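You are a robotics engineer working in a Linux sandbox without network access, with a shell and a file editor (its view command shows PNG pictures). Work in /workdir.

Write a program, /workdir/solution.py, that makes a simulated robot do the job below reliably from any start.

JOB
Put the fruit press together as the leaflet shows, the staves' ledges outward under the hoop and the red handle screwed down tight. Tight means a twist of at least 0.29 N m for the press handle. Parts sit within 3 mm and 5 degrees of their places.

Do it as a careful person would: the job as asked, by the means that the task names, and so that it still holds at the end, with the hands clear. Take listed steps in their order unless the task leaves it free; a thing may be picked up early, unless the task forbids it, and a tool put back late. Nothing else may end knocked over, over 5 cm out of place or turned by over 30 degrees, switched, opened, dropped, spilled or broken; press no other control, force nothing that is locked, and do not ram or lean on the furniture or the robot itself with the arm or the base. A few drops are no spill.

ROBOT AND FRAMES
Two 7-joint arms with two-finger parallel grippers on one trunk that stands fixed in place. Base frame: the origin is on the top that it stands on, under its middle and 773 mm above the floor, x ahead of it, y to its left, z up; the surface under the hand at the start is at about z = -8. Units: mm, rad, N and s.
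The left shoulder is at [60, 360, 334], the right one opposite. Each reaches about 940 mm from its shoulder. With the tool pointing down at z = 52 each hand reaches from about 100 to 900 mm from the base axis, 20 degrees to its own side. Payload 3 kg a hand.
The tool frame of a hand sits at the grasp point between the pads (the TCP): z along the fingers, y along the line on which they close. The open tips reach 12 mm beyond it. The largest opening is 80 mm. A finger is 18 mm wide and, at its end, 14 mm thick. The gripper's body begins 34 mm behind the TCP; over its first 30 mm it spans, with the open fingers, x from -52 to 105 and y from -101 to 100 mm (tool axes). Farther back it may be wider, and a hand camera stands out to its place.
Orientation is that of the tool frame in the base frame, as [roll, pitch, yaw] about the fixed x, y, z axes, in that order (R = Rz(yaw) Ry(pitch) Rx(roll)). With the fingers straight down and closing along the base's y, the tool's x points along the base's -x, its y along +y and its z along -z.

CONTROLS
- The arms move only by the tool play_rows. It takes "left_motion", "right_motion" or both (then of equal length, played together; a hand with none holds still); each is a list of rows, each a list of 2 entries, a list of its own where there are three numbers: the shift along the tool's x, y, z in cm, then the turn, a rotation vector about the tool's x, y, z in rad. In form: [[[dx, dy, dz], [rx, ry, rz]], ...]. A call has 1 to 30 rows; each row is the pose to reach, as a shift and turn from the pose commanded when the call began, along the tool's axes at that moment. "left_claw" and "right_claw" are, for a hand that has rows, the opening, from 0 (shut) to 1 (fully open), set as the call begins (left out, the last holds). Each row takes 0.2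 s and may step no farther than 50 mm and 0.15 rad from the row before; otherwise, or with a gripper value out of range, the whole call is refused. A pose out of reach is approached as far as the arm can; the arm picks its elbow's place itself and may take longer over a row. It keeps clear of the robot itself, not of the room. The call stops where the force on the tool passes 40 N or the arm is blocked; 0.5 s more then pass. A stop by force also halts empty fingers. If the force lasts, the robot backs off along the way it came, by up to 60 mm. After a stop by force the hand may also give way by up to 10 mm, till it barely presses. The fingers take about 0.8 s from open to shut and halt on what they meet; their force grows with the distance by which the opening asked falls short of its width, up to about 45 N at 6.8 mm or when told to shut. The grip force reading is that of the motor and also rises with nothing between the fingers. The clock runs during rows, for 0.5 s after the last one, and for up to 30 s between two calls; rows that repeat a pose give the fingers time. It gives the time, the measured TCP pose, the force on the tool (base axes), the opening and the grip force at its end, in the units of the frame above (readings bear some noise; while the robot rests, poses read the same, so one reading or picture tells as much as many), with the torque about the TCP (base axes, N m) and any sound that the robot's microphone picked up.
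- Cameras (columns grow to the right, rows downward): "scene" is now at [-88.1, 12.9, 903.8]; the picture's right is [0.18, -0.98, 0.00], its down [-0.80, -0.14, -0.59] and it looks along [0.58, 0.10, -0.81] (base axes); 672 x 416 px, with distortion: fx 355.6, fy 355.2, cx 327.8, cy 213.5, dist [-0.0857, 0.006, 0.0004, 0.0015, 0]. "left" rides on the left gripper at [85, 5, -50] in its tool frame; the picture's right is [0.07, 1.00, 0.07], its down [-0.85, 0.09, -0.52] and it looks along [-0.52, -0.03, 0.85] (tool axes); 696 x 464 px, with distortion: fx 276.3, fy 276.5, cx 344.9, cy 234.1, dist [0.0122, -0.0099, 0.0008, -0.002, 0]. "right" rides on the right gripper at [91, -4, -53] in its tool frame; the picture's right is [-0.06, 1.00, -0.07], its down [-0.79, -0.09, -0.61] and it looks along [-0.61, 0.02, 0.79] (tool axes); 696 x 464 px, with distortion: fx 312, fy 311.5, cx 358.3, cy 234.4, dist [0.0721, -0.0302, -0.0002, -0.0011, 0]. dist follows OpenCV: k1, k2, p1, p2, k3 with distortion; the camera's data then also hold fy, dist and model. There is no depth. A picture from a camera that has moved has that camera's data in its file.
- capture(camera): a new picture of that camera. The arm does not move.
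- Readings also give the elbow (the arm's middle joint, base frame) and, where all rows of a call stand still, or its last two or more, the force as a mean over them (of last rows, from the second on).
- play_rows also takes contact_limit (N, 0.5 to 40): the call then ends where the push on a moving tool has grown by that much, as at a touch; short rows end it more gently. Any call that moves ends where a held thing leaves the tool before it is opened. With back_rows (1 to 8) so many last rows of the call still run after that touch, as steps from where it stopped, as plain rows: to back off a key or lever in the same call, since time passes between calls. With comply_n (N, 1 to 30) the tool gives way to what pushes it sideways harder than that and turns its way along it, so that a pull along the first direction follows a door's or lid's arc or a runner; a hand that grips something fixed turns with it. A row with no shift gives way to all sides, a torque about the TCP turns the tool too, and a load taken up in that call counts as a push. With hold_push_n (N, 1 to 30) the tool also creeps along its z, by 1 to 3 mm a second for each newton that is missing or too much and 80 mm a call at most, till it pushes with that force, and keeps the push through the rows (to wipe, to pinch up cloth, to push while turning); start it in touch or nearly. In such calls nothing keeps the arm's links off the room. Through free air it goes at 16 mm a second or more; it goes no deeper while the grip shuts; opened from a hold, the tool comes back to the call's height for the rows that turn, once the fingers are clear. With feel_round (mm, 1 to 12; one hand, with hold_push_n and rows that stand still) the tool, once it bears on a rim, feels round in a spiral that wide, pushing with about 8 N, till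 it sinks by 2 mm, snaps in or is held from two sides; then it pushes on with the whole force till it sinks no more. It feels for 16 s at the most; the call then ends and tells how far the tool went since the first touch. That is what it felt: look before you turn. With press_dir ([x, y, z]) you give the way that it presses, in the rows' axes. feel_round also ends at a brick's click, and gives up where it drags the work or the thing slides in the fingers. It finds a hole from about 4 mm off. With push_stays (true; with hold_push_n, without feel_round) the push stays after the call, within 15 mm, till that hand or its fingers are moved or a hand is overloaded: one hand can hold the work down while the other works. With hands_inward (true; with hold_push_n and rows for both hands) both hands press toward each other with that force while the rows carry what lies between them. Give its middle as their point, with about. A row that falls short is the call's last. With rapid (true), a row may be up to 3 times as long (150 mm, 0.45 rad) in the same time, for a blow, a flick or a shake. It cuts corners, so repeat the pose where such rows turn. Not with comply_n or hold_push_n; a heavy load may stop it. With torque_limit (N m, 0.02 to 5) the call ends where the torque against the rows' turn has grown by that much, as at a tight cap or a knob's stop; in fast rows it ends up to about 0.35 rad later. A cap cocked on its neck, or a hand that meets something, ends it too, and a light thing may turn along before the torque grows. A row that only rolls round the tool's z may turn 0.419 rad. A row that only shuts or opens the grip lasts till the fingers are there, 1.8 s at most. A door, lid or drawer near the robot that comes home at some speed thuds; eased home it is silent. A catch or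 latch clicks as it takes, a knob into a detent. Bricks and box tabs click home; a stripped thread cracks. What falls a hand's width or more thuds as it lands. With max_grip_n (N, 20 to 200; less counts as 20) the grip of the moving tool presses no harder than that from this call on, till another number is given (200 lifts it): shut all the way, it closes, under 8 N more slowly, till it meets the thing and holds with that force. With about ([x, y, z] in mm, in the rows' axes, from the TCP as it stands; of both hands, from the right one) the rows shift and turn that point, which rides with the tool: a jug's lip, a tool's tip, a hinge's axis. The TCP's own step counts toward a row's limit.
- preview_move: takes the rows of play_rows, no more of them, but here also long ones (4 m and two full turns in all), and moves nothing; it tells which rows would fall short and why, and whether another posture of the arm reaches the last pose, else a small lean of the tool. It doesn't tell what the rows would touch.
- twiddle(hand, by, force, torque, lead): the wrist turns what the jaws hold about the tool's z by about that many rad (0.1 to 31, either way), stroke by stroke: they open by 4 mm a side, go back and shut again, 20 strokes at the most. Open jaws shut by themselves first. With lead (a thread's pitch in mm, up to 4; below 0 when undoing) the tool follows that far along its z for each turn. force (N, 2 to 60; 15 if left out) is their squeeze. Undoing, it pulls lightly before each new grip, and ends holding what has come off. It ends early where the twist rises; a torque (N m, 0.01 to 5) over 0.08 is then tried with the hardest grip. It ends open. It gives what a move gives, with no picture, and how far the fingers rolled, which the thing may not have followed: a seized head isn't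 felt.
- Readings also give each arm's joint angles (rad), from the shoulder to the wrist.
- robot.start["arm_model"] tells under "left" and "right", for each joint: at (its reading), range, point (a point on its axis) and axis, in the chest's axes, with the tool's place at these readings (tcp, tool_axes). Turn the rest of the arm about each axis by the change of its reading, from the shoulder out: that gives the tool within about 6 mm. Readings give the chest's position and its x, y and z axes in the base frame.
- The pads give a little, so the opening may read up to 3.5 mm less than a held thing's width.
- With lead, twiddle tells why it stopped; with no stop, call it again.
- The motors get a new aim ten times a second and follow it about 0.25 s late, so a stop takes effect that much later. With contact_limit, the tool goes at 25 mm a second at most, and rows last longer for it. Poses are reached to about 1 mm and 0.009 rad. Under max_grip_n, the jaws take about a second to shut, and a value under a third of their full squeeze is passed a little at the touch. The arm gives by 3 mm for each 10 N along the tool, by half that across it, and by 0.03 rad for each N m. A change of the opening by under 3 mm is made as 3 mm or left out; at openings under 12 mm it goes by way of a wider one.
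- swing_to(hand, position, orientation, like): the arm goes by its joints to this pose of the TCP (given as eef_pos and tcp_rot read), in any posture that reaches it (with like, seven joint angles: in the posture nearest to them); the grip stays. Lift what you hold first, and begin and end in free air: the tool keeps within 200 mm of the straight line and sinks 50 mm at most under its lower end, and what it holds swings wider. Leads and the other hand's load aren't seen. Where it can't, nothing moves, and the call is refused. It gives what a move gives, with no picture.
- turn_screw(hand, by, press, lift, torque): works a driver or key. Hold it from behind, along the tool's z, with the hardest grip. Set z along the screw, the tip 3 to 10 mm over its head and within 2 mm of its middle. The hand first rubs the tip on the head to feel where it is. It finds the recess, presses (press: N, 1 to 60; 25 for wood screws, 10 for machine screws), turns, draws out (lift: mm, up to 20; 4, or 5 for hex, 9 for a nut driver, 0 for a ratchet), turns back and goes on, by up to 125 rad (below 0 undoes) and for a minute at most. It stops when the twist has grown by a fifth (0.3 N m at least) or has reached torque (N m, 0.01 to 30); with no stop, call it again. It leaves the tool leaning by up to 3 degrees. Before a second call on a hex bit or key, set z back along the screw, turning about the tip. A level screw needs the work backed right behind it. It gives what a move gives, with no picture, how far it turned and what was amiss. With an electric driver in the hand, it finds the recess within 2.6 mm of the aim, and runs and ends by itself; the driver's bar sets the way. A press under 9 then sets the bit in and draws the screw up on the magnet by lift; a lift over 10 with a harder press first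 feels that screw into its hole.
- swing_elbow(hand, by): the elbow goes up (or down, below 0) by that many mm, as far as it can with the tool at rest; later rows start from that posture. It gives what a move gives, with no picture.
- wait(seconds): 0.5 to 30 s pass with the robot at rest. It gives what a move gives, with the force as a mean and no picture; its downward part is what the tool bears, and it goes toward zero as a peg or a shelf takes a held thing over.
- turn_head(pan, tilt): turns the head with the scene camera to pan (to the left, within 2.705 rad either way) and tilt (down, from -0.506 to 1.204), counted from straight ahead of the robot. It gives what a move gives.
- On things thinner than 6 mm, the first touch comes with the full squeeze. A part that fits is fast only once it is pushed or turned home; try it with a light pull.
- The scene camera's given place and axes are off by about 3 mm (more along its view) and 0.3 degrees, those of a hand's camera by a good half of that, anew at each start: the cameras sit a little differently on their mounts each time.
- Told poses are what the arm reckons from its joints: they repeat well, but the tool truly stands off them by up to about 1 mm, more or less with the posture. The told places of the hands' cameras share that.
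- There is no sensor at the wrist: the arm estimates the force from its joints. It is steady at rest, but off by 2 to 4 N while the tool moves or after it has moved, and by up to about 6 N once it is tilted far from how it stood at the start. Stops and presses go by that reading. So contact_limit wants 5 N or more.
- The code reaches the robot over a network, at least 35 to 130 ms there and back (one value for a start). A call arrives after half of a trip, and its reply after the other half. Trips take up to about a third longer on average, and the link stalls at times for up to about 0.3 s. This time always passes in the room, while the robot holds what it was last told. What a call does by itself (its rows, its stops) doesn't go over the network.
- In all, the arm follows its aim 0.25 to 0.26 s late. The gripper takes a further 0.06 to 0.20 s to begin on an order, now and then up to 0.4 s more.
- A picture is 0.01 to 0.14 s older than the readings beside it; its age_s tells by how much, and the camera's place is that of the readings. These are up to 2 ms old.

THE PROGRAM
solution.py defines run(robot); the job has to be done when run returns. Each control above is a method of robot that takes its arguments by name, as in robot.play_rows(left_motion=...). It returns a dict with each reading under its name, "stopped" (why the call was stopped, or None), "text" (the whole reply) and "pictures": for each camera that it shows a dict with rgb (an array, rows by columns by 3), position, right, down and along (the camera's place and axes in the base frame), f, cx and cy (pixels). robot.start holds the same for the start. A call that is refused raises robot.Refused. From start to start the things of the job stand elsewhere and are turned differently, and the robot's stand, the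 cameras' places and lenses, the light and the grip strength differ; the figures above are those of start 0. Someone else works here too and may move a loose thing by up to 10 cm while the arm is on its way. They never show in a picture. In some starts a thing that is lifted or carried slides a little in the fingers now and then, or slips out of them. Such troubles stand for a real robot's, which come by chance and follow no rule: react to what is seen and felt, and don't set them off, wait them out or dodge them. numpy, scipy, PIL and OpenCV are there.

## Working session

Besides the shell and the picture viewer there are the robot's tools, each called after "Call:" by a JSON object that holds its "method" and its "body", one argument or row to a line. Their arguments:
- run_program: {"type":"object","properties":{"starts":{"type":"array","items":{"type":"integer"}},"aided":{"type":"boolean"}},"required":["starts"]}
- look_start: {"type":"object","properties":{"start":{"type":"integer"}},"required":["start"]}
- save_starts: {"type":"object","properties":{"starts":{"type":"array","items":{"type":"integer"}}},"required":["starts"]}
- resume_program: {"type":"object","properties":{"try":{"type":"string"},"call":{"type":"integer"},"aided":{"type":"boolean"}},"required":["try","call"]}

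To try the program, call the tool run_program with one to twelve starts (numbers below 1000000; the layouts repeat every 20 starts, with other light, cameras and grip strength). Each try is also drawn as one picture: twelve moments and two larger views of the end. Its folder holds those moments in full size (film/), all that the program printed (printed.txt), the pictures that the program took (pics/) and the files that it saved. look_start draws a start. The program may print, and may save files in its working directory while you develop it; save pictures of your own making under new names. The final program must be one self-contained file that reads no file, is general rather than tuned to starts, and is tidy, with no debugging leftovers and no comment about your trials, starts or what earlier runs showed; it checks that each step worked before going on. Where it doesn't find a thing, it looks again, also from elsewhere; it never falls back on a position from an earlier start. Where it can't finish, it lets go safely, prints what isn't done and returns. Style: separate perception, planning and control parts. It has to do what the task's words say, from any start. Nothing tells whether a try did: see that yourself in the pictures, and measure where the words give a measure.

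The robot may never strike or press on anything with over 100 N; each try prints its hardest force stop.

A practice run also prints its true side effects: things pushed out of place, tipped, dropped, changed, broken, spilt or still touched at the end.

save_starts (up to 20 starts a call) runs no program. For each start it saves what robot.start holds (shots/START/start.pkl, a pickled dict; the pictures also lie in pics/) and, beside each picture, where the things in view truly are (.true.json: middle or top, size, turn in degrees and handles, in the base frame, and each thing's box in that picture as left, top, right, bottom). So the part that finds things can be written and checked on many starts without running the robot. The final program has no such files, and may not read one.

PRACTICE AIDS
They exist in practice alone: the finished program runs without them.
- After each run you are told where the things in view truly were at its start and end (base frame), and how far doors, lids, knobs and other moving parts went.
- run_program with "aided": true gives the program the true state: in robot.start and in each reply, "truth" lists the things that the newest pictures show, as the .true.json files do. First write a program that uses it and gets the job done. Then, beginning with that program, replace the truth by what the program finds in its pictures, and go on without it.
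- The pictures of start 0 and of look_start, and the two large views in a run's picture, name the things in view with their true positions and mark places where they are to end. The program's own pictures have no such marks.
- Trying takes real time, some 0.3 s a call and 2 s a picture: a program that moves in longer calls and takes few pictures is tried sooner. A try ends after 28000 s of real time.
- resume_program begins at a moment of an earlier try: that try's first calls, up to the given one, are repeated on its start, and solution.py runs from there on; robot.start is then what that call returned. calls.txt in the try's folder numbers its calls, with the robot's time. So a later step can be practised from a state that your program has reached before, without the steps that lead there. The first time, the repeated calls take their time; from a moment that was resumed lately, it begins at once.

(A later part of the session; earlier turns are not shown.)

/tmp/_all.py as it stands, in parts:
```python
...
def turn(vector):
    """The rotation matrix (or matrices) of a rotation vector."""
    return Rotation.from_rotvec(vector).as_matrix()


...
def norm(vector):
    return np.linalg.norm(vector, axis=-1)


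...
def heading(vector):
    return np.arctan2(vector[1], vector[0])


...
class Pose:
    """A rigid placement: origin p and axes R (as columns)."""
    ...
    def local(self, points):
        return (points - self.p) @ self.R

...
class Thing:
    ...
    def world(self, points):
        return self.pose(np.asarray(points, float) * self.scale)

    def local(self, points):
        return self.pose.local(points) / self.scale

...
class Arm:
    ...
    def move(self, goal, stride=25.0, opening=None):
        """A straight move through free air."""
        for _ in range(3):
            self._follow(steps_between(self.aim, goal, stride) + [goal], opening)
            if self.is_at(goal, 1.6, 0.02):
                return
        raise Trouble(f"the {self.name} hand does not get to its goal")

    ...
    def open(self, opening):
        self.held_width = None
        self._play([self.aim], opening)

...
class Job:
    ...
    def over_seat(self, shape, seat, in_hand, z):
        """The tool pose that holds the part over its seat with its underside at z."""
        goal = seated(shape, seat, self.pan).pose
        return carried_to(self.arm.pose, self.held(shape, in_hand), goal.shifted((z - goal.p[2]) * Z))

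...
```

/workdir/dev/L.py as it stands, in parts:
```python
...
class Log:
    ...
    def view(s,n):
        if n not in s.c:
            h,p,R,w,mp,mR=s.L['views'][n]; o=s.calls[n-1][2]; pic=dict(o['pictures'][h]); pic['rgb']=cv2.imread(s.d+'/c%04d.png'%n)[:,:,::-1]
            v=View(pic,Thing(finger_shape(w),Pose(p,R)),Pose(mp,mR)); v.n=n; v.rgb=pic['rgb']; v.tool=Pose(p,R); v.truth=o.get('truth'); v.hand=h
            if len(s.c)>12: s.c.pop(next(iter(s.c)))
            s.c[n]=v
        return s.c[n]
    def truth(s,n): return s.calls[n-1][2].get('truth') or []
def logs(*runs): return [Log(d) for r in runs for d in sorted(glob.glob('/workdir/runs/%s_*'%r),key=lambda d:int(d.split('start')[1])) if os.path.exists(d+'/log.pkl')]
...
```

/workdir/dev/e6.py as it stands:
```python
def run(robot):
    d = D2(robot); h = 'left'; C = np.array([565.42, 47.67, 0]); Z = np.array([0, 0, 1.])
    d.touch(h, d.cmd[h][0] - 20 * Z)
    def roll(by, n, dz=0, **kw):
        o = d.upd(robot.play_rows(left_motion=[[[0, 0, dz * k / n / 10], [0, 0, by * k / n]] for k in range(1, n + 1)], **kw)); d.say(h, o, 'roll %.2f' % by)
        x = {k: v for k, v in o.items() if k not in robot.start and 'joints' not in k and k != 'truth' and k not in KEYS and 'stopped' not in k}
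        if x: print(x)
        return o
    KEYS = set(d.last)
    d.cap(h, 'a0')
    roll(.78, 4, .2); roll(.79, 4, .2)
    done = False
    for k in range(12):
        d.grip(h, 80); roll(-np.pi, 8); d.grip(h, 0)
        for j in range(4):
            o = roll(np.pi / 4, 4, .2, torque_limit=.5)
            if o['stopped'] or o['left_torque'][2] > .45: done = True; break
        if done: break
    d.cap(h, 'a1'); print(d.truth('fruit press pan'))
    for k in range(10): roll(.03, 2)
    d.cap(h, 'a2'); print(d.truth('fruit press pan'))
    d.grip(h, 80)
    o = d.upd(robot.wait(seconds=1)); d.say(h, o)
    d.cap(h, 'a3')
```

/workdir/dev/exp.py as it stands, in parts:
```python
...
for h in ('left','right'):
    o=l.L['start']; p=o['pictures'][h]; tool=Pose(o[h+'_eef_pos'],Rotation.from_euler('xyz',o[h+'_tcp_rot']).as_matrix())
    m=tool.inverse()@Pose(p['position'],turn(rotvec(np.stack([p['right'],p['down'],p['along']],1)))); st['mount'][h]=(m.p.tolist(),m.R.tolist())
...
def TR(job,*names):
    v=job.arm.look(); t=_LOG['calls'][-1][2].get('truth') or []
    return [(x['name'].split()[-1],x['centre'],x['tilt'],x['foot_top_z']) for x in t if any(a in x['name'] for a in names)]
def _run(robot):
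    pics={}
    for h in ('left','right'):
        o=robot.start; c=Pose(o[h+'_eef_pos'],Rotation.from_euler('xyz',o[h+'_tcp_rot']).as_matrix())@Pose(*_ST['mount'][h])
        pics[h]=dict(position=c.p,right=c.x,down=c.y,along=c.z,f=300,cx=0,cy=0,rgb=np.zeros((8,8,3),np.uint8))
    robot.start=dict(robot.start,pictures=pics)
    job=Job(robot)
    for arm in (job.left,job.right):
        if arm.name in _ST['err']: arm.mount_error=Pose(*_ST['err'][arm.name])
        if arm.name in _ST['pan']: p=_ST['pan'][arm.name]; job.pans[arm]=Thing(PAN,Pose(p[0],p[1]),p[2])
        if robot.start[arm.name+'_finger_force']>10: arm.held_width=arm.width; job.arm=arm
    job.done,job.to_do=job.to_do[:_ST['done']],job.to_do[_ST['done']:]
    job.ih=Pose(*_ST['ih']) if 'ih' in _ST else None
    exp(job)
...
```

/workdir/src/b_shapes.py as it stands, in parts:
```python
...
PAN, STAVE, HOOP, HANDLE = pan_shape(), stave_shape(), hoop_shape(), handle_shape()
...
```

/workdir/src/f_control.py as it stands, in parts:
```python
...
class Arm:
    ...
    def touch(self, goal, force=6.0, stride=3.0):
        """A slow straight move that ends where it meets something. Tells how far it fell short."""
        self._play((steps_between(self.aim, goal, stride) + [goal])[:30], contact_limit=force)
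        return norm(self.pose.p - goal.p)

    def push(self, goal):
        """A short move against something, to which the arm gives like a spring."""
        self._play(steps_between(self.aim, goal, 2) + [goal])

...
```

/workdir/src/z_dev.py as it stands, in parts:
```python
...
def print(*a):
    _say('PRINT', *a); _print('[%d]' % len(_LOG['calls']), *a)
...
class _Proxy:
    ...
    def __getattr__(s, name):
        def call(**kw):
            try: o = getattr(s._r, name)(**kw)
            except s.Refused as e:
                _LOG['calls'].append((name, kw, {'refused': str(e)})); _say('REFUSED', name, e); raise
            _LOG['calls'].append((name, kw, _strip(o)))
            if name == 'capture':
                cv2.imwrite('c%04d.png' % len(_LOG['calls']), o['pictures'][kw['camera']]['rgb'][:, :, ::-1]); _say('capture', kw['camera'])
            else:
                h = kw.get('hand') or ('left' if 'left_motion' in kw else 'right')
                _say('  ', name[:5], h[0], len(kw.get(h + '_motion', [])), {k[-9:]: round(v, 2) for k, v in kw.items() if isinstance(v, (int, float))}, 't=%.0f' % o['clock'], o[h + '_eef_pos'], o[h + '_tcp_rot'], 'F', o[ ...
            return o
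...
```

Call:
{"method": "run_program", "body": {
  "starts": [0,1,2,3,4,6,7,8,9],
  "aided": true
}}

```text
start 0: the program ran to its end; ended at 704 s after 432 calls; force stops 0; side effects: none; picture: runs/018_start0/film.png
truly, at the start (base frame, mm): fruit press pan middle [571.0, 49.0, 67.0], turned 111.0 degrees; press drain plate middle [552.0, 426.0, 28.0], turned -160.0 degrees; press stave middle [409.0, -303.0, 41.0], turned 84.0 degrees; press stave middle [400.0, -226.0, 41.0], turned 93.0 degrees; press stave middle [399.0, -159.0, 41.0], turned 81.0 degrees; press stave middle [477.0, -318.0, 41.0], turned 88.0 degrees; press stave middle [512.0, -237.0, 41.0], turned 86.0 degrees; press stave middle [468.0, -151.0, 41.0], turned 107.0 degrees; press stave middle [556.0, -312.0, 41.0], turned 102.0 degrees; press stave middle [586.0, -241.0, 41.0], turned 92.0 degrees; press stave middle [551.0, -154.0, 41.0], turned 95.0 degrees; press stave middle [661.0, -226.0, 41.0], turned 101.0 degrees; press hoop middle [376.0, 427.0, 6.0], turned -153.0 degrees; pressing plate middle [527.0, 293.0, 13.0], turned 2.0 degrees; round press block middle [666.0, 306.0, 6.0], turned -122.0 degrees; round press block middle [537.0, 525.0, 3.0], turned -147.0 degrees
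truly, at the end (base frame, mm): fruit press pan middle [571.0, 49.0, 67.0], turned 111.0 degrees; press drain plate middle [566.0, 47.0, 33.0], turned -156.0 degrees; press stave middle [604.0, 78.0, 46.0], turned 128.0 degrees; press stave middle [548.0, 95.0, 46.0], turned -160.0 degrees; press stave middle [579.0, 95.0, 46.0], turned 164.0 degrees; press stave middle [607.0, 19.0, 46.0], turned 57.0 degrees; press stave middle [583.0, 0.0, 46.0], turned 21.0 degrees; press stave middle [615.0, 48.0, 46.0], turned 92.0 degrees; press stave middle [526.0, 16.0, 46.0], turned -51.0 degrees; press stave middle [515.0, 45.0, 46.0], turned -88.0 degrees; press stave middle [552.0, -2.0, 46.0], turned -15.0 degrees; press stave middle [522.0, 75.0, 46.0], turned -123.0 degrees; press hoop middle [563.0, 46.0, 69.0], turned -70.0 degrees; pressing plate middle [565.0, 48.0, 75.0], turned 8.0 degrees; round press block middle [565.0, 47.0, 96.0], turned -118.0 degrees; round press block middle [566.0, 48.0, 109.0], turned -143.0 degrees
[251] NOT SEATED 0.4263150492014056 [-0.72 -0.31  5.73]
[427] twist 0.71 0.01
last step 16 calls 432 real 1116

start 1: the program ran to its end; ended at 724 s after 456 calls; force stops 0; side effects: none; picture: runs/018_start1/film.png
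truly, at the start (base frame, mm): fruit press pan middle [584.0, -1.0, 70.0], turned 115.0 degrees; press drain plate middle [672.0, 335.0, 30.0], turned -50.0 degrees; press stave middle [482.0, -367.0, 44.0], turned 77.0 degrees; press stave middle [449.0, -278.0, 44.0], turned 94.0 degrees; press stave middle [448.0, -202.0, 44.0], turned 84.0 degrees; press stave middle [516.0, -375.0, 44.0], turned 95.0 degrees; press stave middle [514.0, -300.0, 44.0], turned 85.0 degrees; press stave middle [544.0, -215.0, 44.0], turned 87.0 degrees; press stave middle [597.0, -367.0, 44.0], turned 74.0 degrees; press stave middle [590.0, -300.0, 44.0], turned 86.0 degrees; press stave middle [620.0, -218.0, 44.0], turned 87.0 degrees; press stave middle [676.0, -298.0, 44.0], turned 94.0 degrees; press hoop middle [520.0, 347.0, 8.0], turned 111.0 degrees; pressing plate middle [581.0, 223.0, 15.0], turned -76.0 degrees; round press block middle [741.0, 242.0, 8.0], turned 148.0 degrees; round press block middle [769.0, 462.0, 0.0], turned -78.0 degrees
truly, at the end (base frame, mm): fruit press pan middle [584.0, -1.0, 70.0], turned 115.0 degrees; press drain plate middle [579.0, -4.0, 35.0], turned -50.0 degrees; press stave middle [617.0, 31.0, 48.0], turned 133.0 degrees; press stave middle [558.0, 42.0, 49.0], turned -155.0 degrees; press stave middle [589.0, 47.0, 48.0], turned 169.0 degrees; press stave middle [630.0, 2.0, 48.0], turned 97.0 degrees; press stave middle [624.0, -29.0, 48.0], turned 61.0 degrees; press stave middle [600.0, -51.0, 48.0], turned 25.0 degrees; press stave middle [541.0, -39.0, 48.0], turned -48.0 degrees; press stave middle [569.0, -54.0, 48.0], turned -11.0 degrees; press stave middle [527.0, -10.0, 48.0], turned -84.0 degrees; press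 stave middle [534.0, 22.0, 48.0], turned -120.0 degrees; press hoop middle [579.0, -4.0, 70.0], turned 114.0 degrees; pressing plate middle [579.0, -4.0, 79.0], turned -75.0 degrees; round press block middle [579.0, -3.0, 100.0], turned 149.0 degrees; round press block middle [578.0, -3.0, 113.0], turned -78.0 degrees
[26] drain plate: it is not where it was
[276] NOT SEATED 0.34634480935680556 [-0.94 -0.69  9.33]
[451] twist 1.07 0.25
last step 16 calls 456 real 1146

start 2: the program ran to its end; ended at 676 s after 435 calls; force stops 0; side effects: none; picture: runs/018_start2/film.png
truly, at the start (base frame, mm): fruit press pan middle [471.0, -31.0, 74.0], turned 104.0 degrees; press drain plate middle [534.0, 299.0, 36.0], turned -123.0 degrees; press stave middle [327.0, -411.0, 48.0], turned 89.0 degrees; press stave middle [341.0, -338.0, 48.0], turned 103.0 degrees; press stave middle [367.0, -246.0, 48.0], turned 84.0 degrees; press stave middle [444.0, -403.0, 48.0], turned 104.0 degrees; press stave middle [434.0, -334.0, 48.0], turned 84.0 degrees; press stave middle [459.0, -248.0, 48.0], turned 81.0 degrees; press stave middle [480.0, -426.0, 48.0], turned 73.0 degrees; press stave middle [486.0, -340.0, 48.0], turned 73.0 degrees; press stave middle [517.0, -263.0, 48.0], turned 84.0 degrees; press stave middle [558.0, -349.0, 48.0], turned 68.0 degrees; press hoop middle [387.0, 367.0, 12.0], turned 89.0 degrees; pressing plate middle [500.0, 207.0, 21.0], turned -131.0 degrees; round press block middle [637.0, 141.0, 13.0], turned -153.0 degrees; round press block middle [657.0, 225.0, 13.0], turned 62.0 degrees
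truly, at the end (base frame, mm): fruit press pan middle [446.0, 39.0, 74.0], turned 103.0 degrees; press drain plate middle [440.0, 38.0, 40.0], turned -122.0 degrees; press stave middle [461.0, 85.0, 53.0], turned 157.0 degrees; press stave middle [429.0, 86.0, 53.0], turned -167.0 degrees; press stave middle [484.0, 64.0, 53.0], turned 121.0 degrees; press stave middle [479.0, 4.0, 53.0], turned 49.0 degrees; press stave middle [491.0, 33.0, 53.0], turned 85.0 degrees; press stave middle [451.0, -12.0, 53.0], turned 13.0 degrees; press stave middle [420.0, -9.0, 53.0], turned -23.0 degrees; press stave middle [396.0, 12.0, 53.0], turned -59.0 degrees; press stave middle [389.0, 43.0, 53.0], turned -96.0 degrees; press stave middle [401.0, 72.0, 53.0], turned -131.0 degrees; press hoop middle [440.0, 37.0, 74.0], turned 103.0 degrees; pressing plate middle [441.0, 37.0, 83.0], turned -130.0 degrees; round press block middle [441.0, 38.0, 117.0], turned -152.0 degrees; round press block middle [441.0, 38.0, 104.0], turned 62.0 degrees
[286] NOT SEATED 0.2504526502070155 [1.36 0.63 9.21]
[429] twist 0.83 -0.01
last step 16 calls 435 real 998

start 3: the program ran to its end; ended at 468 s after 295 calls; force stops 0; side effects: none; picture: runs/018_start3/film.png
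truly, at the start (base frame, mm): fruit press pan middle [509.0, 59.0, 69.0], turned 86.0 degrees; press drain plate middle [580.0, 394.0, 29.0], turned 137.0 degrees; press stave middle [397.0, -326.0, 43.0], turned 83.0 degrees; press stave middle [400.0, -240.0, 43.0], turned 98.0 degrees; press stave middle [435.0, -172.0, 43.0], turned 86.0 degrees; press stave middle [473.0, -341.0, 43.0], turned 92.0 degrees; press stave middle [510.0, -251.0, 43.0], turned 92.0 degrees; press stave middle [481.0, -176.0, 43.0], turned 85.0 degrees; press stave middle [566.0, -334.0, 43.0], turned 88.0 degrees; press stave middle [548.0, -269.0, 43.0], turned 86.0 degrees; press stave middle [588.0, -166.0, 43.0], turned 95.0 degrees; press stave middle [629.0, -256.0, 43.0], turned 88.0 degrees; press hoop middle [376.0, 404.0, 6.0], turned -160.0 degrees; pressing plate middle [467.0, 281.0, 14.0], turned 112.0 degrees; round press block middle [643.0, 248.0, 7.0], turned 90.0 degrees; round press block middle [641.0, 317.0, 7.0], turned 94.0 degrees
truly, at the end (base frame, mm): fruit press pan middle [509.0, 59.0, 69.0], turned 86.0 degrees; press drain plate middle [504.0, 60.0, 34.0], turned 141.0 degrees; press stave middle [552.0, 40.0, 47.0], turned 68.0 degrees; press stave middle [554.0, 72.0, 47.0], turned 104.0 degrees; press stave middle [531.0, 15.0, 47.0], turned 32.0 degrees; press stave middle [500.0, 8.0, 47.0], turned -4.0 degrees; press stave middle [454.0, 47.0, 47.0], turned -76.0 degrees; press stave middle [470.0, 20.0, 47.0], turned -40.0 degrees; press stave middle [537.0, -95.0, -1.0], turned -97.0 degrees; press stave middle [456.0, 79.0, 47.0], turned -112.0 degrees; press stave middle [598.0, -74.0, -2.0], turned 174.0 degrees; press stave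 middle [477.0, 103.0, 47.0], turned -148.0 degrees; press hoop middle [376.0, 404.0, 6.0], turned -160.0 degrees; pressing plate middle [467.0, 281.0, 14.0], turned 112.0 degrees; round press block middle [643.0, 248.0, 7.0], turned 90.0 degrees; round press block middle [641.0, 317.0, 7.0], turned 94.0 degrees
[85] stave: it slipped out of the fingers
[100] stave: it slipped out of the fingers
[261] stave: it is not to be seen
[293] Stopped: it is not to be seen. Not done: stave, stave, hoop, pressing plate, block, block, washer, handle
last step 9 calls 295 real 456

start 4: the program ran to its end; ended at 703 s after 444 calls; force stops 0; side effects: none; picture: runs/018_start4/film.png
truly, at the start (base frame, mm): fruit press pan middle [585.0, -59.0, 70.0], turned 81.0 degrees; press drain plate middle [631.0, 362.0, 31.0], turned -135.0 degrees; press stave middle [424.0, -409.0, 44.0], turned 98.0 degrees; press stave middle [421.0, -313.0, 44.0], turned 76.0 degrees; press stave middle [456.0, -243.0, 44.0], turned 85.0 degrees; press stave middle [499.0, -400.0, 44.0], turned 94.0 degrees; press stave middle [502.0, -349.0, 44.0], turned 101.0 degrees; press stave middle [554.0, -241.0, 44.0], turned 65.0 degrees; press stave middle [568.0, -407.0, 44.0], turned 75.0 degrees; press stave middle [581.0, -342.0, 44.0], turned 93.0 degrees; press stave middle [624.0, -253.0, 44.0], turned 81.0 degrees; press stave middle [662.0, -324.0, 44.0], turned 81.0 degrees; press hoop middle [468.0, 391.0, 5.0], turned -169.0 degrees; pressing plate middle [612.0, 188.0, 15.0], turned 50.0 degrees; round press block middle [719.0, 190.0, 8.0], turned -77.0 degrees; round press block middle [722.0, 301.0, 8.0], turned 144.0 degrees
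truly, at the end (base frame, mm): fruit press pan middle [517.0, -86.0, 70.0], turned 80.0 degrees; press drain plate middle [511.0, -85.0, 35.0], turned -132.0 degrees; press stave middle [549.0, -49.0, 49.0], turned 134.0 degrees; press stave middle [563.0, -78.0, 49.0], turned 97.0 degrees; press stave middle [556.0, -109.0, 49.0], turned 61.0 degrees; press stave middle [533.0, -130.0, 49.0], turned 25.0 degrees; press stave middle [502.0, -135.0, 49.0], turned -10.0 degrees; press stave middle [474.0, -120.0, 49.0], turned -46.0 degrees; press stave middle [460.0, -91.0, 49.0], turned -82.0 degrees; press stave middle [466.0, -60.0, 49.0], turned -119.0 degrees; press stave middle [489.0, -39.0, 49.0], turned -154.0 degrees; press stave middle [521.0, -34.0, 49.0], turned 170.0 degrees; press hoop middle [511.0, -83.0, 75.0], turned -101.0 degrees; pressing plate middle [511.0, -85.0, 79.0], turned 53.0 degrees; round press block middle [512.0, -85.0, 113.0], turned -73.0 degrees; round press block middle [512.0, -85.0, 99.0], turned 148.0 degrees
[286] NOT SEATED 0.621921544578442 [-0.64  1.34  4.3 ]
[438] twist 0.75 -0.11
last step 16 calls 444 real 1040

start 6: the program ran to its end; ended at 512 s after 318 calls; force stops 0; side effects: none; picture: runs/018_start6/film.png
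truly, at the start (base frame, mm): fruit press pan middle [496.0, 25.0, 76.0], turned 82.0 degrees; press drain plate middle [641.0, 321.0, 36.0], turned -32.0 degrees; press stave middle [304.0, -364.0, 49.0], turned 79.0 degrees; press stave middle [327.0, -289.0, 49.0], turned 84.0 degrees; press stave middle [318.0, -207.0, 49.0], turned 88.0 degrees; press stave middle [395.0, -378.0, 49.0], turned 84.0 degrees; press stave middle [378.0, -293.0, 49.0], turned 100.0 degrees; press stave middle [396.0, -213.0, 49.0], turned 74.0 degrees; press stave middle [457.0, -369.0, 49.0], turned 76.0 degrees; press stave middle [480.0, -305.0, 49.0], turned 84.0 degrees; press stave middle [469.0, -208.0, 49.0], turned 89.0 degrees; press stave middle [573.0, -299.0, 49.0], turned 84.0 degrees; press hoop middle [413.0, 353.0, 13.0], turned -138.0 degrees; pressing plate middle [488.0, 233.0, 21.0], turned -32.0 degrees; round press block middle [642.0, 184.0, 13.0], turned 140.0 degrees; round press block middle [518.0, 329.0, 13.0], turned -34.0 degrees
truly, at the end (base frame, mm): fruit press pan middle [496.0, 25.0, 76.0], turned 82.0 degrees; press drain plate middle [490.0, 26.0, 41.0], turned -28.0 degrees; press stave middle [541.0, 35.0, 54.0], turned 100.0 degrees; press stave middle [526.0, 63.0, 54.0], turned 136.0 degrees; press stave middle [537.0, 3.0, 54.0], turned 64.0 degrees; press stave middle [483.0, -26.0, 54.0], turned -8.0 degrees; press stave middle [514.0, -21.0, 54.0], turned 28.0 degrees; press stave middle [454.0, -12.0, 54.0], turned -44.0 degrees; press stave middle [438.0, 17.0, 54.0], turned -80.0 degrees; press stave middle [443.0, 49.0, 54.0], turned -116.0 degrees; press stave middle [523.0, -106.0, 5.0], turned -98.0 degrees; press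 stave middle [466.0, 72.0, 54.0], turned -152.0 degrees; press hoop middle [413.0, 353.0, 13.0], turned -138.0 degrees; pressing plate middle [488.0, 233.0, 21.0], turned -32.0 degrees; round press block middle [642.0, 184.0, 13.0], turned 140.0 degrees; round press block middle [518.0, 329.0, 13.0], turned -34.0 degrees
[108] stave: it slipped out of the fingers
[141] stave: it slipped out of the fingers
[283] stave: it is not to be seen
[315] Stopped: it is not to be seen. Not done: stave, hoop, pressing plate, block, block, washer, handle
last step 10 calls 318 real 497

start 7: the program ran to its end; ended at 571 s after 345 calls; force stops 0; side effects: none; picture: runs/018_start7/film.png
truly, at the start (base frame, mm): fruit press pan middle [506.0, 38.0, 67.0], turned 98.0 degrees; press drain plate middle [691.0, 427.0, 26.0], turned -170.0 degrees; press stave middle [448.0, -340.0, 41.0], turned 90.0 degrees; press stave middle [414.0, -263.0, 41.0], turned 88.0 degrees; press stave middle [405.0, -186.0, 41.0], turned 74.0 degrees; press stave middle [487.0, -332.0, 41.0], turned 80.0 degrees; press stave middle [487.0, -261.0, 41.0], turned 95.0 degrees; press stave middle [487.0, -182.0, 41.0], turned 109.0 degrees; press stave middle [582.0, -340.0, 41.0], turned 91.0 degrees; press stave middle [595.0, -246.0, 41.0], turned 92.0 degrees; press stave middle [579.0, -182.0, 41.0], turned 91.0 degrees; press stave middle [672.0, -245.0, 41.0], turned 97.0 degrees; press hoop middle [404.0, 389.0, 6.0], turned 153.0 degrees; pressing plate middle [540.0, 266.0, 14.0], turned -115.0 degrees; round press block middle [592.0, 400.0, 6.0], turned 49.0 degrees; round press block middle [633.0, 347.0, 6.0], turned 122.0 degrees
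truly, at the end (base frame, mm): fruit press pan middle [428.0, 30.0, 67.0], turned 99.0 degrees; press drain plate middle [423.0, 29.0, 33.0], turned -169.0 degrees; press stave middle [399.0, -16.0, 46.0], turned -27.0 degrees; press stave middle [430.0, -20.0, 46.0], turned 9.0 degrees; press stave middle [458.0, -7.0, 46.0], turned 45.0 degrees; press stave middle [387.0, 65.0, 46.0], turned -135.0 degrees; press stave middle [373.0, 37.0, 46.0], turned -99.0 degrees; press stave middle [377.0, 6.0, 46.0], turned -63.0 degrees; press stave middle [446.0, 74.0, 46.0], turned 153.0 degrees; press stave middle [468.0, 52.0, 46.0], turned 117.0 degrees; press stave middle [415.0, 79.0, 46.0], turned -171.0 degrees; press stave middle [473.0, 20.0, 46.0], turned 81.0 degrees; press hoop middle [423.0, 29.0, 67.0], turned -82.0 degrees; pressing plate middle [422.0, 29.0, 75.0], turned -111.0 degrees; round press block middle [423.0, 28.0, 109.0], turned 53.0 degrees; round press block middle [423.0, 29.0, 96.0], turned 156.0 degrees
[335] washer: the fingers met something on the way down
[342] Stopped: the left arm fell short: out of reach. Not done: washer, handle
last step 15 calls 345 real 570

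start 8: the program ran to its end; ended at 640 s after 424 calls; force stops 0; side effects: none; picture: runs/018_start8/film.png
truly, at the start (base frame, mm): fruit press pan middle [511.0, -53.0, 71.0], turned 96.0 degrees; press drain plate middle [580.0, 367.0, 33.0], turned 103.0 degrees; press stave middle [366.0, -403.0, 46.0], turned 67.0 degrees; press stave middle [390.0, -326.0, 46.0], turned 85.0 degrees; press stave middle [376.0, -234.0, 46.0], turned 68.0 degrees; press stave middle [457.0, -412.0, 46.0], turned 85.0 degrees; press stave middle [465.0, -333.0, 46.0], turned 85.0 degrees; press stave middle [472.0, -254.0, 46.0], turned 85.0 degrees; press stave middle [511.0, -408.0, 46.0], turned 65.0 degrees; press stave middle [559.0, -328.0, 46.0], turned 98.0 degrees; press stave middle [530.0, -258.0, 46.0], turned 85.0 degrees; press stave middle [587.0, -341.0, 46.0], turned 89.0 degrees; press hoop middle [396.0, 316.0, 10.0], turned -173.0 degrees; pressing plate middle [569.0, 167.0, 18.0], turned -9.0 degrees; round press block middle [712.0, 167.0, 10.0], turned -99.0 degrees; round press block middle [686.0, 245.0, 10.0], turned 157.0 degrees
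truly, at the end (base frame, mm): fruit press pan middle [512.0, -54.0, 71.0], turned 88.0 degrees; press drain plate middle [507.0, -53.0, 37.0], turned 99.0 degrees; press stave middle [509.0, -2.0, 50.0], turned 178.0 degrees; press stave middle [556.0, -39.0, 50.0], turned 107.0 degrees; press stave middle [538.0, -13.0, 50.0], turned 142.0 degrees; press stave middle [555.0, -71.0, 50.0], turned 70.0 degrees; press stave middle [534.0, -95.0, 50.0], turned 34.0 degrees; press stave middle [505.0, -105.0, 50.0], turned -2.0 degrees; press stave middle [476.0, -94.0, 50.0], turned -38.0 degrees; press stave middle [459.0, -37.0, 50.0], turned -110.0 degrees; press stave middle [458.0, -68.0, 50.0], turned -74.0 degrees; press stave middle [478.0, -11.0, 50.0], turned -146.0 degrees; press hoop middle [507.0, -54.0, 72.0], turned -92.0 degrees; pressing plate middle [507.0, -53.0, 80.0], turned -14.0 degrees; round press block middle [506.0, -54.0, 100.0], turned -102.0 degrees; round press block middle [507.0, -55.0, 113.0], turned 153.0 degrees
[418] twist 0.76 0.08
last step 16 calls 424 real 923

start 9: the program ran to its end; ended at 656 s after 426 calls; force stops 0; side effects: none; picture: runs/018_start9/film.png
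truly, at the start (base frame, mm): fruit press pan middle [550.0, 115.0, 70.0], turned 70.0 degrees; press drain plate middle [536.0, 478.0, 29.0], turned -86.0 degrees; press stave middle [477.0, -273.0, 43.0], turned 88.0 degrees; press stave middle [450.0, -211.0, 43.0], turned 95.0 degrees; press stave middle [457.0, -107.0, 43.0], turned 110.0 degrees; press stave middle [536.0, -287.0, 43.0], turned 95.0 degrees; press stave middle [505.0, -206.0, 43.0], turned 83.0 degrees; press stave middle [520.0, -120.0, 43.0], turned 95.0 degrees; press stave middle [586.0, -275.0, 43.0], turned 88.0 degrees; press stave middle [607.0, -196.0, 43.0], turned 98.0 degrees; press stave middle [579.0, -98.0, 43.0], turned 111.0 degrees; press stave middle [673.0, -210.0, 43.0], turned 110.0 degrees; press hoop middle [359.0, 457.0, 3.0], turned -99.0 degrees; pressing plate middle [558.0, 352.0, 13.0], turned 159.0 degrees; round press block middle [670.0, 373.0, 5.0], turned 95.0 degrees; round press block middle [653.0, 435.0, 5.0], turned 5.0 degrees
truly, at the end (base frame, mm): fruit press pan middle [550.0, 115.0, 70.0], turned 70.0 degrees; press drain plate middle [545.0, 117.0, 34.0], turned -82.0 degrees; press stave middle [598.0, 115.0, 48.0], turned 88.0 degrees; press stave middle [563.0, 168.0, 47.0], turned 160.0 degrees; press stave middle [590.0, 147.0, 48.0], turned 124.0 degrees; press stave middle [527.0, 68.0, 48.0], turned -20.0 degrees; press stave middle [586.0, 84.0, 48.0], turned 51.0 degrees; press stave middle [559.0, 67.0, 48.0], turned 16.0 degrees; press stave middle [491.0, 120.0, 48.0], turned -92.0 degrees; press stave middle [503.0, 151.0, 48.0], turned -128.0 degrees; press stave middle [501.0, 88.0, 48.0], turned -56.0 degrees; press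 stave middle [530.0, 169.0, 48.0], turned -164.0 degrees; press hoop middle [545.0, 119.0, 76.0], turned -111.0 degrees; pressing plate middle [545.0, 117.0, 79.0], turned 163.0 degrees; round press block middle [545.0, 117.0, 101.0], turned 69.0 degrees; round press block middle [545.0, 117.0, 114.0], turned 8.0 degrees
[259] NOT SEATED 0.6284574853872154 [0.04 1.84 5.2 ]
[420] twist 0.86 -0.03
last step 16 calls 426 real 998
```

```bash
cd /workdir/dev; python3 - <<'E'
from L import *
for l in logs('018'):
    pans=[(n,x['centre'][:2]) for n in range(1,len(l.calls)+1) for x in l.truth(n) if 'pan' in x['name']]
    st=[x['centre'][:2] for x in l.L['start']['truth'] if 'pan' in x['name']]
    ch=[(a,b) for a,b in zip([(0,st[0])]+pans,pans) if norm(np.subtract(a[1],b[1]))>5]
    print(l.name,'pan moves',ch)
    for n,(name,kw,o) in enumerate(l.calls,1):
        if 'left the tool' in (o.get('stopped') or ''):
            h='left' if 'left_motion' in kw else 'right'
            g=[m for m in range(n) if l.calls[m][1].get(h+'_claw')==0][-1]
            print('  slip',n,o['stopped'][:20],o[h+'_eef_pos'],'dt %.1f'%(o['clock']-l.calls[g][2]['clock']),'from',l.calls[g][2][h+'_eef_pos'],l.calls[g][2][h+'_finger_force'],l.calls[g][2][h+'_width'],[x for x in o['text'].split('\n') if 'sound' in x or 'hear' in x])
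    for n,(name,kw,o) in enumerate(l.calls,1):
        if kw.get('contact_limit')==28:
            H=lambda m:[(x['centre'][:2],x['tilt'],x['foot_top_z']) for x in l.truth(m) if 'hoop' in x['name']]
            m=[k for k in l.L['views'] if k>n+2][0]; k=[k for k in l.L['views'] if k<n][-1]
            pan=[f for f in l.fits if f[0]<=n and f[4][0]=='pan'][-1][4]
            print('  hoop',n,'pan',pan[1],'before',H(k),'F',o['left_contact_force'],o['left_torque'],'held',H(n+1),'F',l.calls[n+1][2]['left_contact_force'],'end',H(m),[(x['centre'][:2],x['tilt']) for x in l.truth(m) if 'stave' in x['name'] and x['tilt']])
E
python3 L.py 0.67 3 018_3:86,101 018_6:109,142 018_7:332,336 018_1:276 018_2:286 018_0:251
```

```text
018_0 pan moves []
  hoop 246 pan [565.    46.48  -7.41] before [([564.0, 49.0], 1, [96.0, 110.0])] F [-2.9, 2.9, 4.4] [-0.59, 0.16, -0.42] held [([566.0, 47.0], 3, [65.0, 85.0])] F [-2.8, 2.7, 5.1] end [([562.0, 46.0], 4, [57.0, 84.0])] [([604.0, 78.0], 2), ([579.0, 95.0], 1), ([606.0, 19.0], 3), ([615.0, 49.0], 2)]
018_1 pan moves []
  hoop 257 pan [579.35  -3.3   -7.83] before [([579.0, -3.0], 1, [100.0, 116.0])] F [1.7, 0.3, 2.6] [0.14, 0.08, 0.14] held [([579.0, -5.0], 1, [67.0, 83.0])] F [2.2, -1.2, 4.0] end [([580.0, -5.0], 0, [63.0, 77.0])] [([558.0, 41.0], 4), ([534.0, 21.0], 1)]
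018_2 pan moves [((6, [471.0, -31.0]), (7, [451.0, 26.0])), ((8, [450.0, 27.0]), (9, [446.0, 39.0]))]
  hoop 267 pan [440.3   38.11  -1.57] before [([441.0, 38.0], 2, [102.0, 120.0])] F [-0.3, 0.5, 0.3] [-0.01, 0.22, 0.02] held [([440.0, 37.0], 1, [71.0, 87.0])] F [-1.2, 1.0, 1.3] end [([441.0, 37.0], 0, [67.0, 81.0])] [([427.0, 85.0], 4)]
018_3 pan moves []
  slip 85 stopped in row 10 (r [556.6, -130.6, 193.7] dt 2.6 from [584.6, -166.1, 84.3] 34.2 23.6 ['heard: thud']
  slip 100 stopped in row 20 (r [477.3, -93.1, 195.5] dt 4.7 from [562.3, -333.6, 85.3] 34.4 23.6 ['heard: thud']
018_4 pan moves [((6, [585.0, -59.0]), (7, [529.0, -81.0])), ((8, [525.0, -83.0]), (9, [517.0, -86.0]))]
  hoop 281 pan [510.77 -85.35  -5.54] before [([511.0, -84.0], 1, [99.0, 114.0])] F [-1.8, 1.9, 3.4] [-0.56, -0.01, 0.09] held [([512.0, -85.0], 4, [67.0, 91.0])] F [-2.2, 2.3, 2.7] end [([511.0, -83.0], 6, [59.0, 93.0])] [([556.0, -109.0], 1), ([533.0, -130.0], 2), ([502.0, -135.0], 1)]
018_6 pan moves []
  slip 108 stopped in row 17 (r [453.5, -98.4, 203.3] dt 4.0 from [464.6, -208.1, 93.0] 43.9 23.8 ['heard: thud']
  slip 141 stopped in row 10 (r [408.2, -163.2, 201.9] dt 2.5 from [394.1, -212.4, 92.9] 44.8 23.8 ['heard: thud']
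018_7 pan moves [((6, [506.0, 38.0]), (7, [448.0, 32.0])), ((8, [446.0, 32.0]), (9, [428.0, 30.0]))]
  hoop 283 pan [422.87  29.09  -7.97] before [([424.0, 29.0], 0, [94.0, 109.0])] F [-0.6, 2.2, 1.0] [0.08, 0.07, -0.17] held [([423.0, 29.0], 1, [62.0, 78.0])] F [-2.0, 1.0, 7.9] end [([423.0, 29.0], 1, [59.0, 74.0])] [([430.0, -20.0], 2)]
018_8 pan moves []
  hoop 247 pan [505.79 -53.68  -3.82] before [([504.0, -54.0], 0, [99.0, 113.0])] F [-2.8, 3.4, 4.0] [-0.16, -0.12, 0.09] held [([506.0, -54.0], 1, [68.0, 85.0])] F [1.0, -1.4, 5.4] end [([506.0, -54.0], 2, [63.0, 82.0])] [([539.0, -91.0], 2)]
018_9 pan moves []
  hoop 254 pan [543.71 117.03  -9.84] before [([545.0, 118.0], 0, [100.0, 115.0])] F [0.3, 2.5, 4.4] [-0.14, 0.17, -0.14] held [([544.0, 117.0], 4, [67.0, 92.0])] F [0.8, 1.5, 4.3] end [([545.0, 119.0], 7, [60.0, 92.0])] [([526.0, 68.0], 1), ([586.0, 84.0], 1), ([559.0, 67.0], 2), ([500.0, 88.0], 1)]Traceback (most recent call last):
  File "/workdir/dev/L.py", line 22, in <module>
    v=l.view(n); F=[f for f in l.fits if n in f[2] and f[0]<=n+6 and (f[4][4]>.4 or not f[1].startswith('find')) and f[4][0] in SH]
  File "/workdir/dev/L.py", line 9, in view
    h,p,R,w,mp,mR=s.L['views'][n]; o=s.calls[n-1][2]; pic=dict(o['pictures'][h]); pic['rgb']=cv2.imread(s.d+'/c%04d.png'%n)[:,:,::-1]
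                  ~~~~~~~~~~~~^^^
KeyError: 332
```

View /workdir/v/a.png

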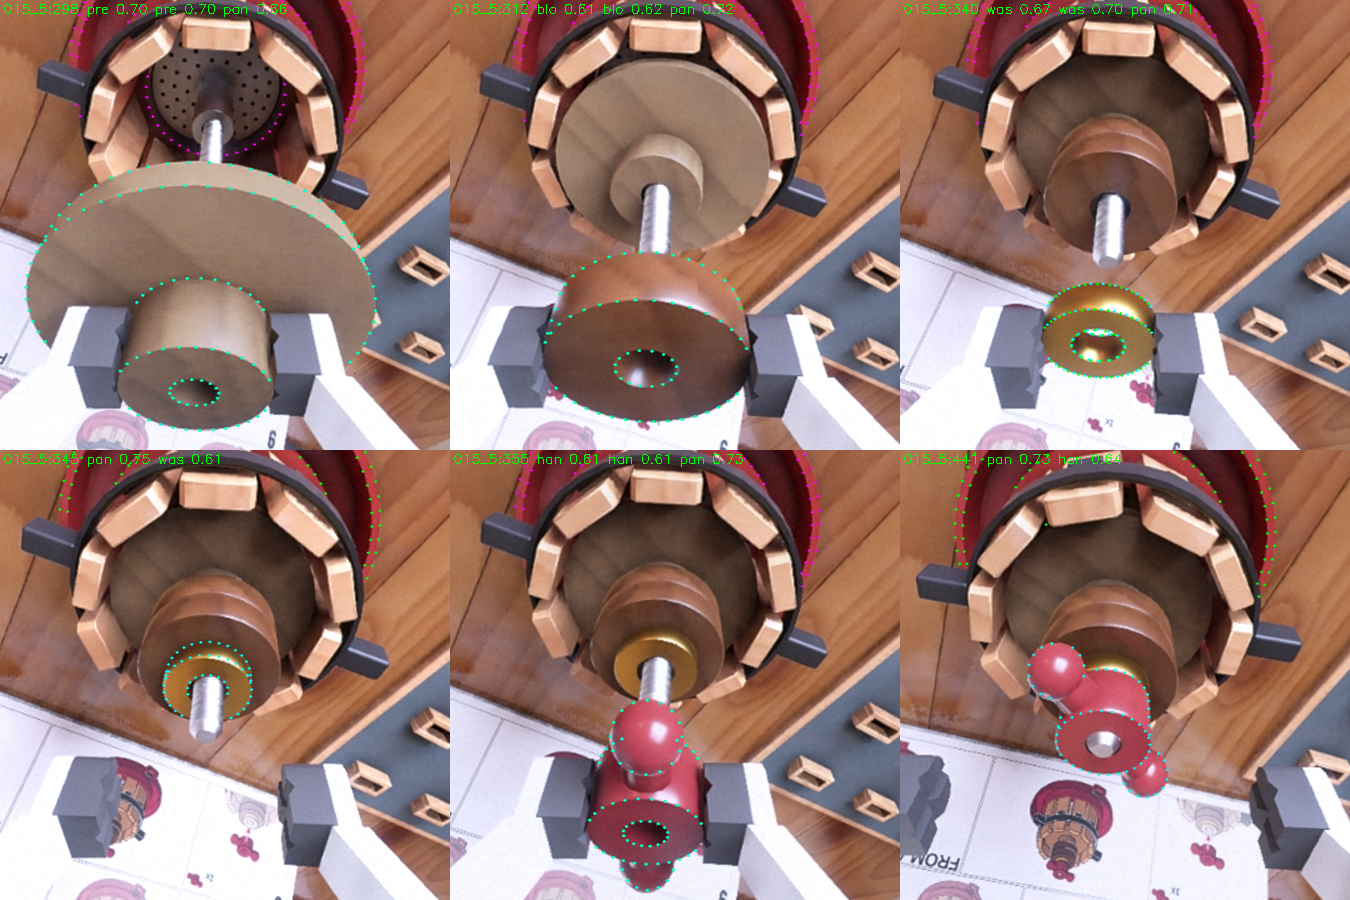

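```bash
cd /workdir/dev; python3 - <<'E'
import re
s=open('L.py').read()
s=s.replace("            v=l.view(n); F=","            n=min(k for k in l.L['views'] if k>=n); v=l.view(n); F=")
open('L.py','w').write(s)
E
python3 L.py 0.67 3 018_3:86,101 018_6:109,142 018_7:330,336 018_1:260:c:raw 018_2:270:c:raw 018_0:250:c:raw; ./lg 018_7 329 345 230
```

```text
[329] l 3 t=545 [424.5 29.7 166.5] [-3.134 -0.007 0.599] F [1.3 -0.5 0.0] Tz -0.13 w 59.2 0.0 q [-0.1 0.2 0.9 2.4 -0.2 0.6 -1.6] 
[330] capture left
[330] fit track_pan pan 0.69 [423.35 28.91 -7.97] moved [-0.1 0.07 0. ] tilt 0.0 yaw 8.7
[330] fit check_seated block 0.64 [424.74 28.98 104.09] moved [0.41 0.62 0.44] tilt 1.0 yaw 8.7
[330] STEP 15 washer
[331] l 10 {left_claw: 0.54} t=548 [408.2 281.5 186.6] [3.089 0.309 0.522] F [1.2 -1.6 0.1] Tz 0.13 w 43.2 0.1 q [-0.3 -0.2 0.5 2.7 0.4 0.9 -2.8] 
[332] l 7 t=550 [408.1 281.5 39.9] [3.089 0.309 0.522] F [0.7 -0.4 -0.4] Tz 0.14 w 43.2 0.0 q [-0.4 0.3 0.5 2.7 0.2 0.4 -2.7] 
[333] capture left
[333] fit look_closely washer 0.54 [398.42 274.75 0.76] moved [0.92 0.44 0.21] tilt 13.1 yaw -1.1
[333] fit look_closely washer 0.49 [397.4 274.19 0.14] moved [-1.02 -0.56 -0.62] tilt 13.6 yaw -1.1
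[334] l 3 t=552 [406.8 275.4 33.6] [-3.058 0.225 0.521] F [0.1 -1.6 0.0] Tz 0.1 w 43.2 0.0 q [-0.1 0.3 0.3 2.7 -0.0 0.4 -2.4] 
[335] l 7 {act_limit: 7} t=554 [401.9 274.6 16.3] [-3.062 0.225 0.52] F [1.4 -1.9 1.5] Tz 0.24 w 43.2 0.4 q [-0.1 0.3 0.3 2.7 -0.1 0.4 -2.4] row 7 (left hand): the force on the tool changed by as much as was asked; the commanded p
[335] PRINT washer: the fingers met something on the way down
[336] capture left
[337] l 1 {left_claw: 0.67} t=555 [402.2 274.8 16.7] [-3.062 0.223 0.522] F [1.8 -0.8 1.0] Tz 0.16 w 53.2 0.1 q [-0.1 0.3 0.3 2.7 -0.1 0.4 -2.4] 
[338] l 9 t=557 [401.8 273.7 187.1] [-3.06 0.224 0.52] F [1.0 -1.8 0.3] Tz -0.03 w 53.2 0.0 q [-0.2 -0.2 0.4 2.7 0.2 0.9 -2.6] 
[339] l 8 {left_claw: 1.0} t=560 [354.9 354.6 287.2] [-3.138 -0.413 0.498] F [-1.2 -0.9 -0.2] Tz -0.14 w 80.0 0.1 q [-0.7 -1.6 1.0 3.0 1.1 1.2 -3.3] 
[340] l 2 t=562 [354.9 354.4 287.2] [-3.138 -0.412 0.498] F [-1.2 -0.6 -0.3] Tz -0.16 w 80.0 0.0 q [-0.7 -1.6 1.0 3.0 1.1 1.2 -3.3] 
[341] capture left
[342] l 8 {left_claw: 1.0} t=563 [365.3 357.4 288.2] [-3.141 -0.398 0.497] F [0.3 -1.5 -0.1] Tz -0.08 w 80.0 0.2 q [-0.8 -1.5 1.0 3.0 1.1 1.2 -3.3] 
[342] PRINT Stopped: the left arm fell short: out of reach. Not done: washer handle
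[343] l 14 t=567 [469.8 499.9 329.8] [3.14 -0.004 1.576] F [0.4 -1.8 0.7] Tz 0.09 w 80.0 0.0 q [-1.5 -0.7 1.0 2.4 0.7 1.3 -2.4] 
[344] l 2 t=568 [469.7 499.8 329.8] [3.14 -0.004 1.574] F [0.4 -1.8 0.7] Tz 0.08 w 80.0 0.0 q [-1.5 -0.7 1.0 2.4 0.7 1.3 -2.4] 
[345] swing l 0 t=571 [469.5 499.5 329.7] [3.14 -0.007 1.576] F [1.6 -0.7 0.1] Tz 0.06 w 80.0 0.0 q [-0.3 -0.3 -0.0 2.4 -0.0 1.0 -1.9] 
```

View /workdir/v/a.png

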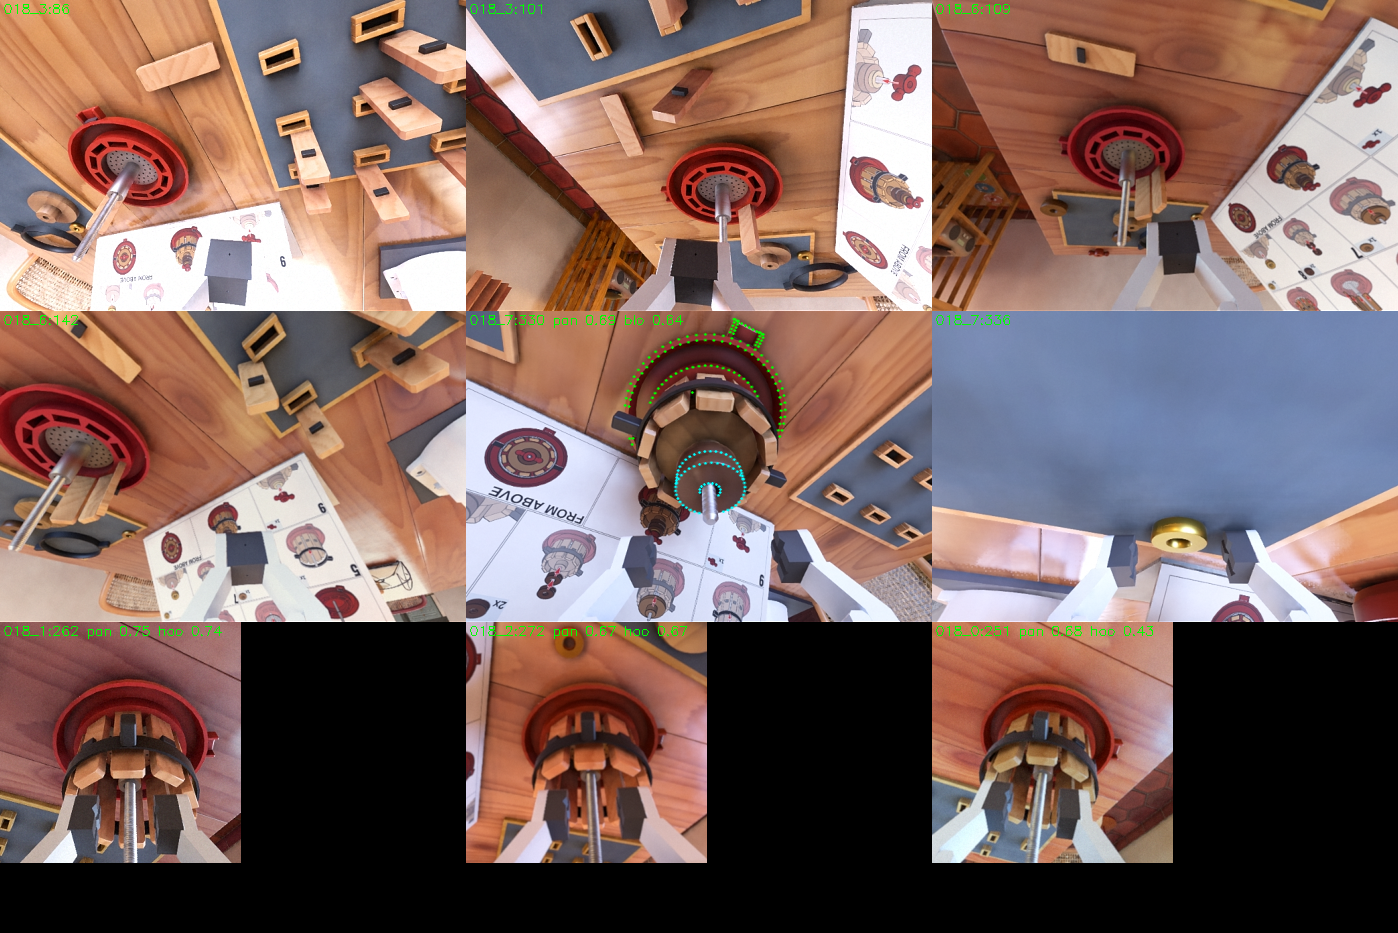

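```bash
cd /workdir/dev; python3 exp.py 015_1 253 <<'E'
def S(job):
    t=TR(job,'hoop','stave'); c=job.pan.pose
    return [(np.round(np.subtract(x[1][:2],c.p[:2])).tolist(),x[2]) for x in t if x[0]=='hoop'],[(round(np.degrees(heading(c.local(np.array(x[1]))))),round(float(norm(np.subtract(x[1][:2],c.p[:2])))-51.6),x[2],x[3][1]) for x in t if x[0]=='stave' and (x[2] or x[3][1]>92)]
def exp(job):
    a=job.arm; seat0=job.to_do[0][1]; tops=job.pan.world(103*Z)[2]
    for yaw in (9,18,-4.5,-13,0):
        seat=Pose(R=turn(np.radians(yaw)*Z))@seat0
        def go(x,y,z,st=2): a.push(job.over_seat(HOOP,seat@Pose((x+.7,y,0)),job.ih,tops+z)); return a.force[2].item()
        a.move(job.over_seat(HOOP,seat,job.ih,tops+4))
        f=[go(0,0,-3),go(0,0,-10)]; print('yaw',yaw,f,S(job))
        for k,(x,y) in enumerate(((-2,0),(2,0),(0,0))):
            print('   ',x,y,go(x,y,-13-3*k),S(job))
        print('   up',go(0,0,-14),S(job),go(0,0,-2),S(job))
E
```

```text
(no output)
```

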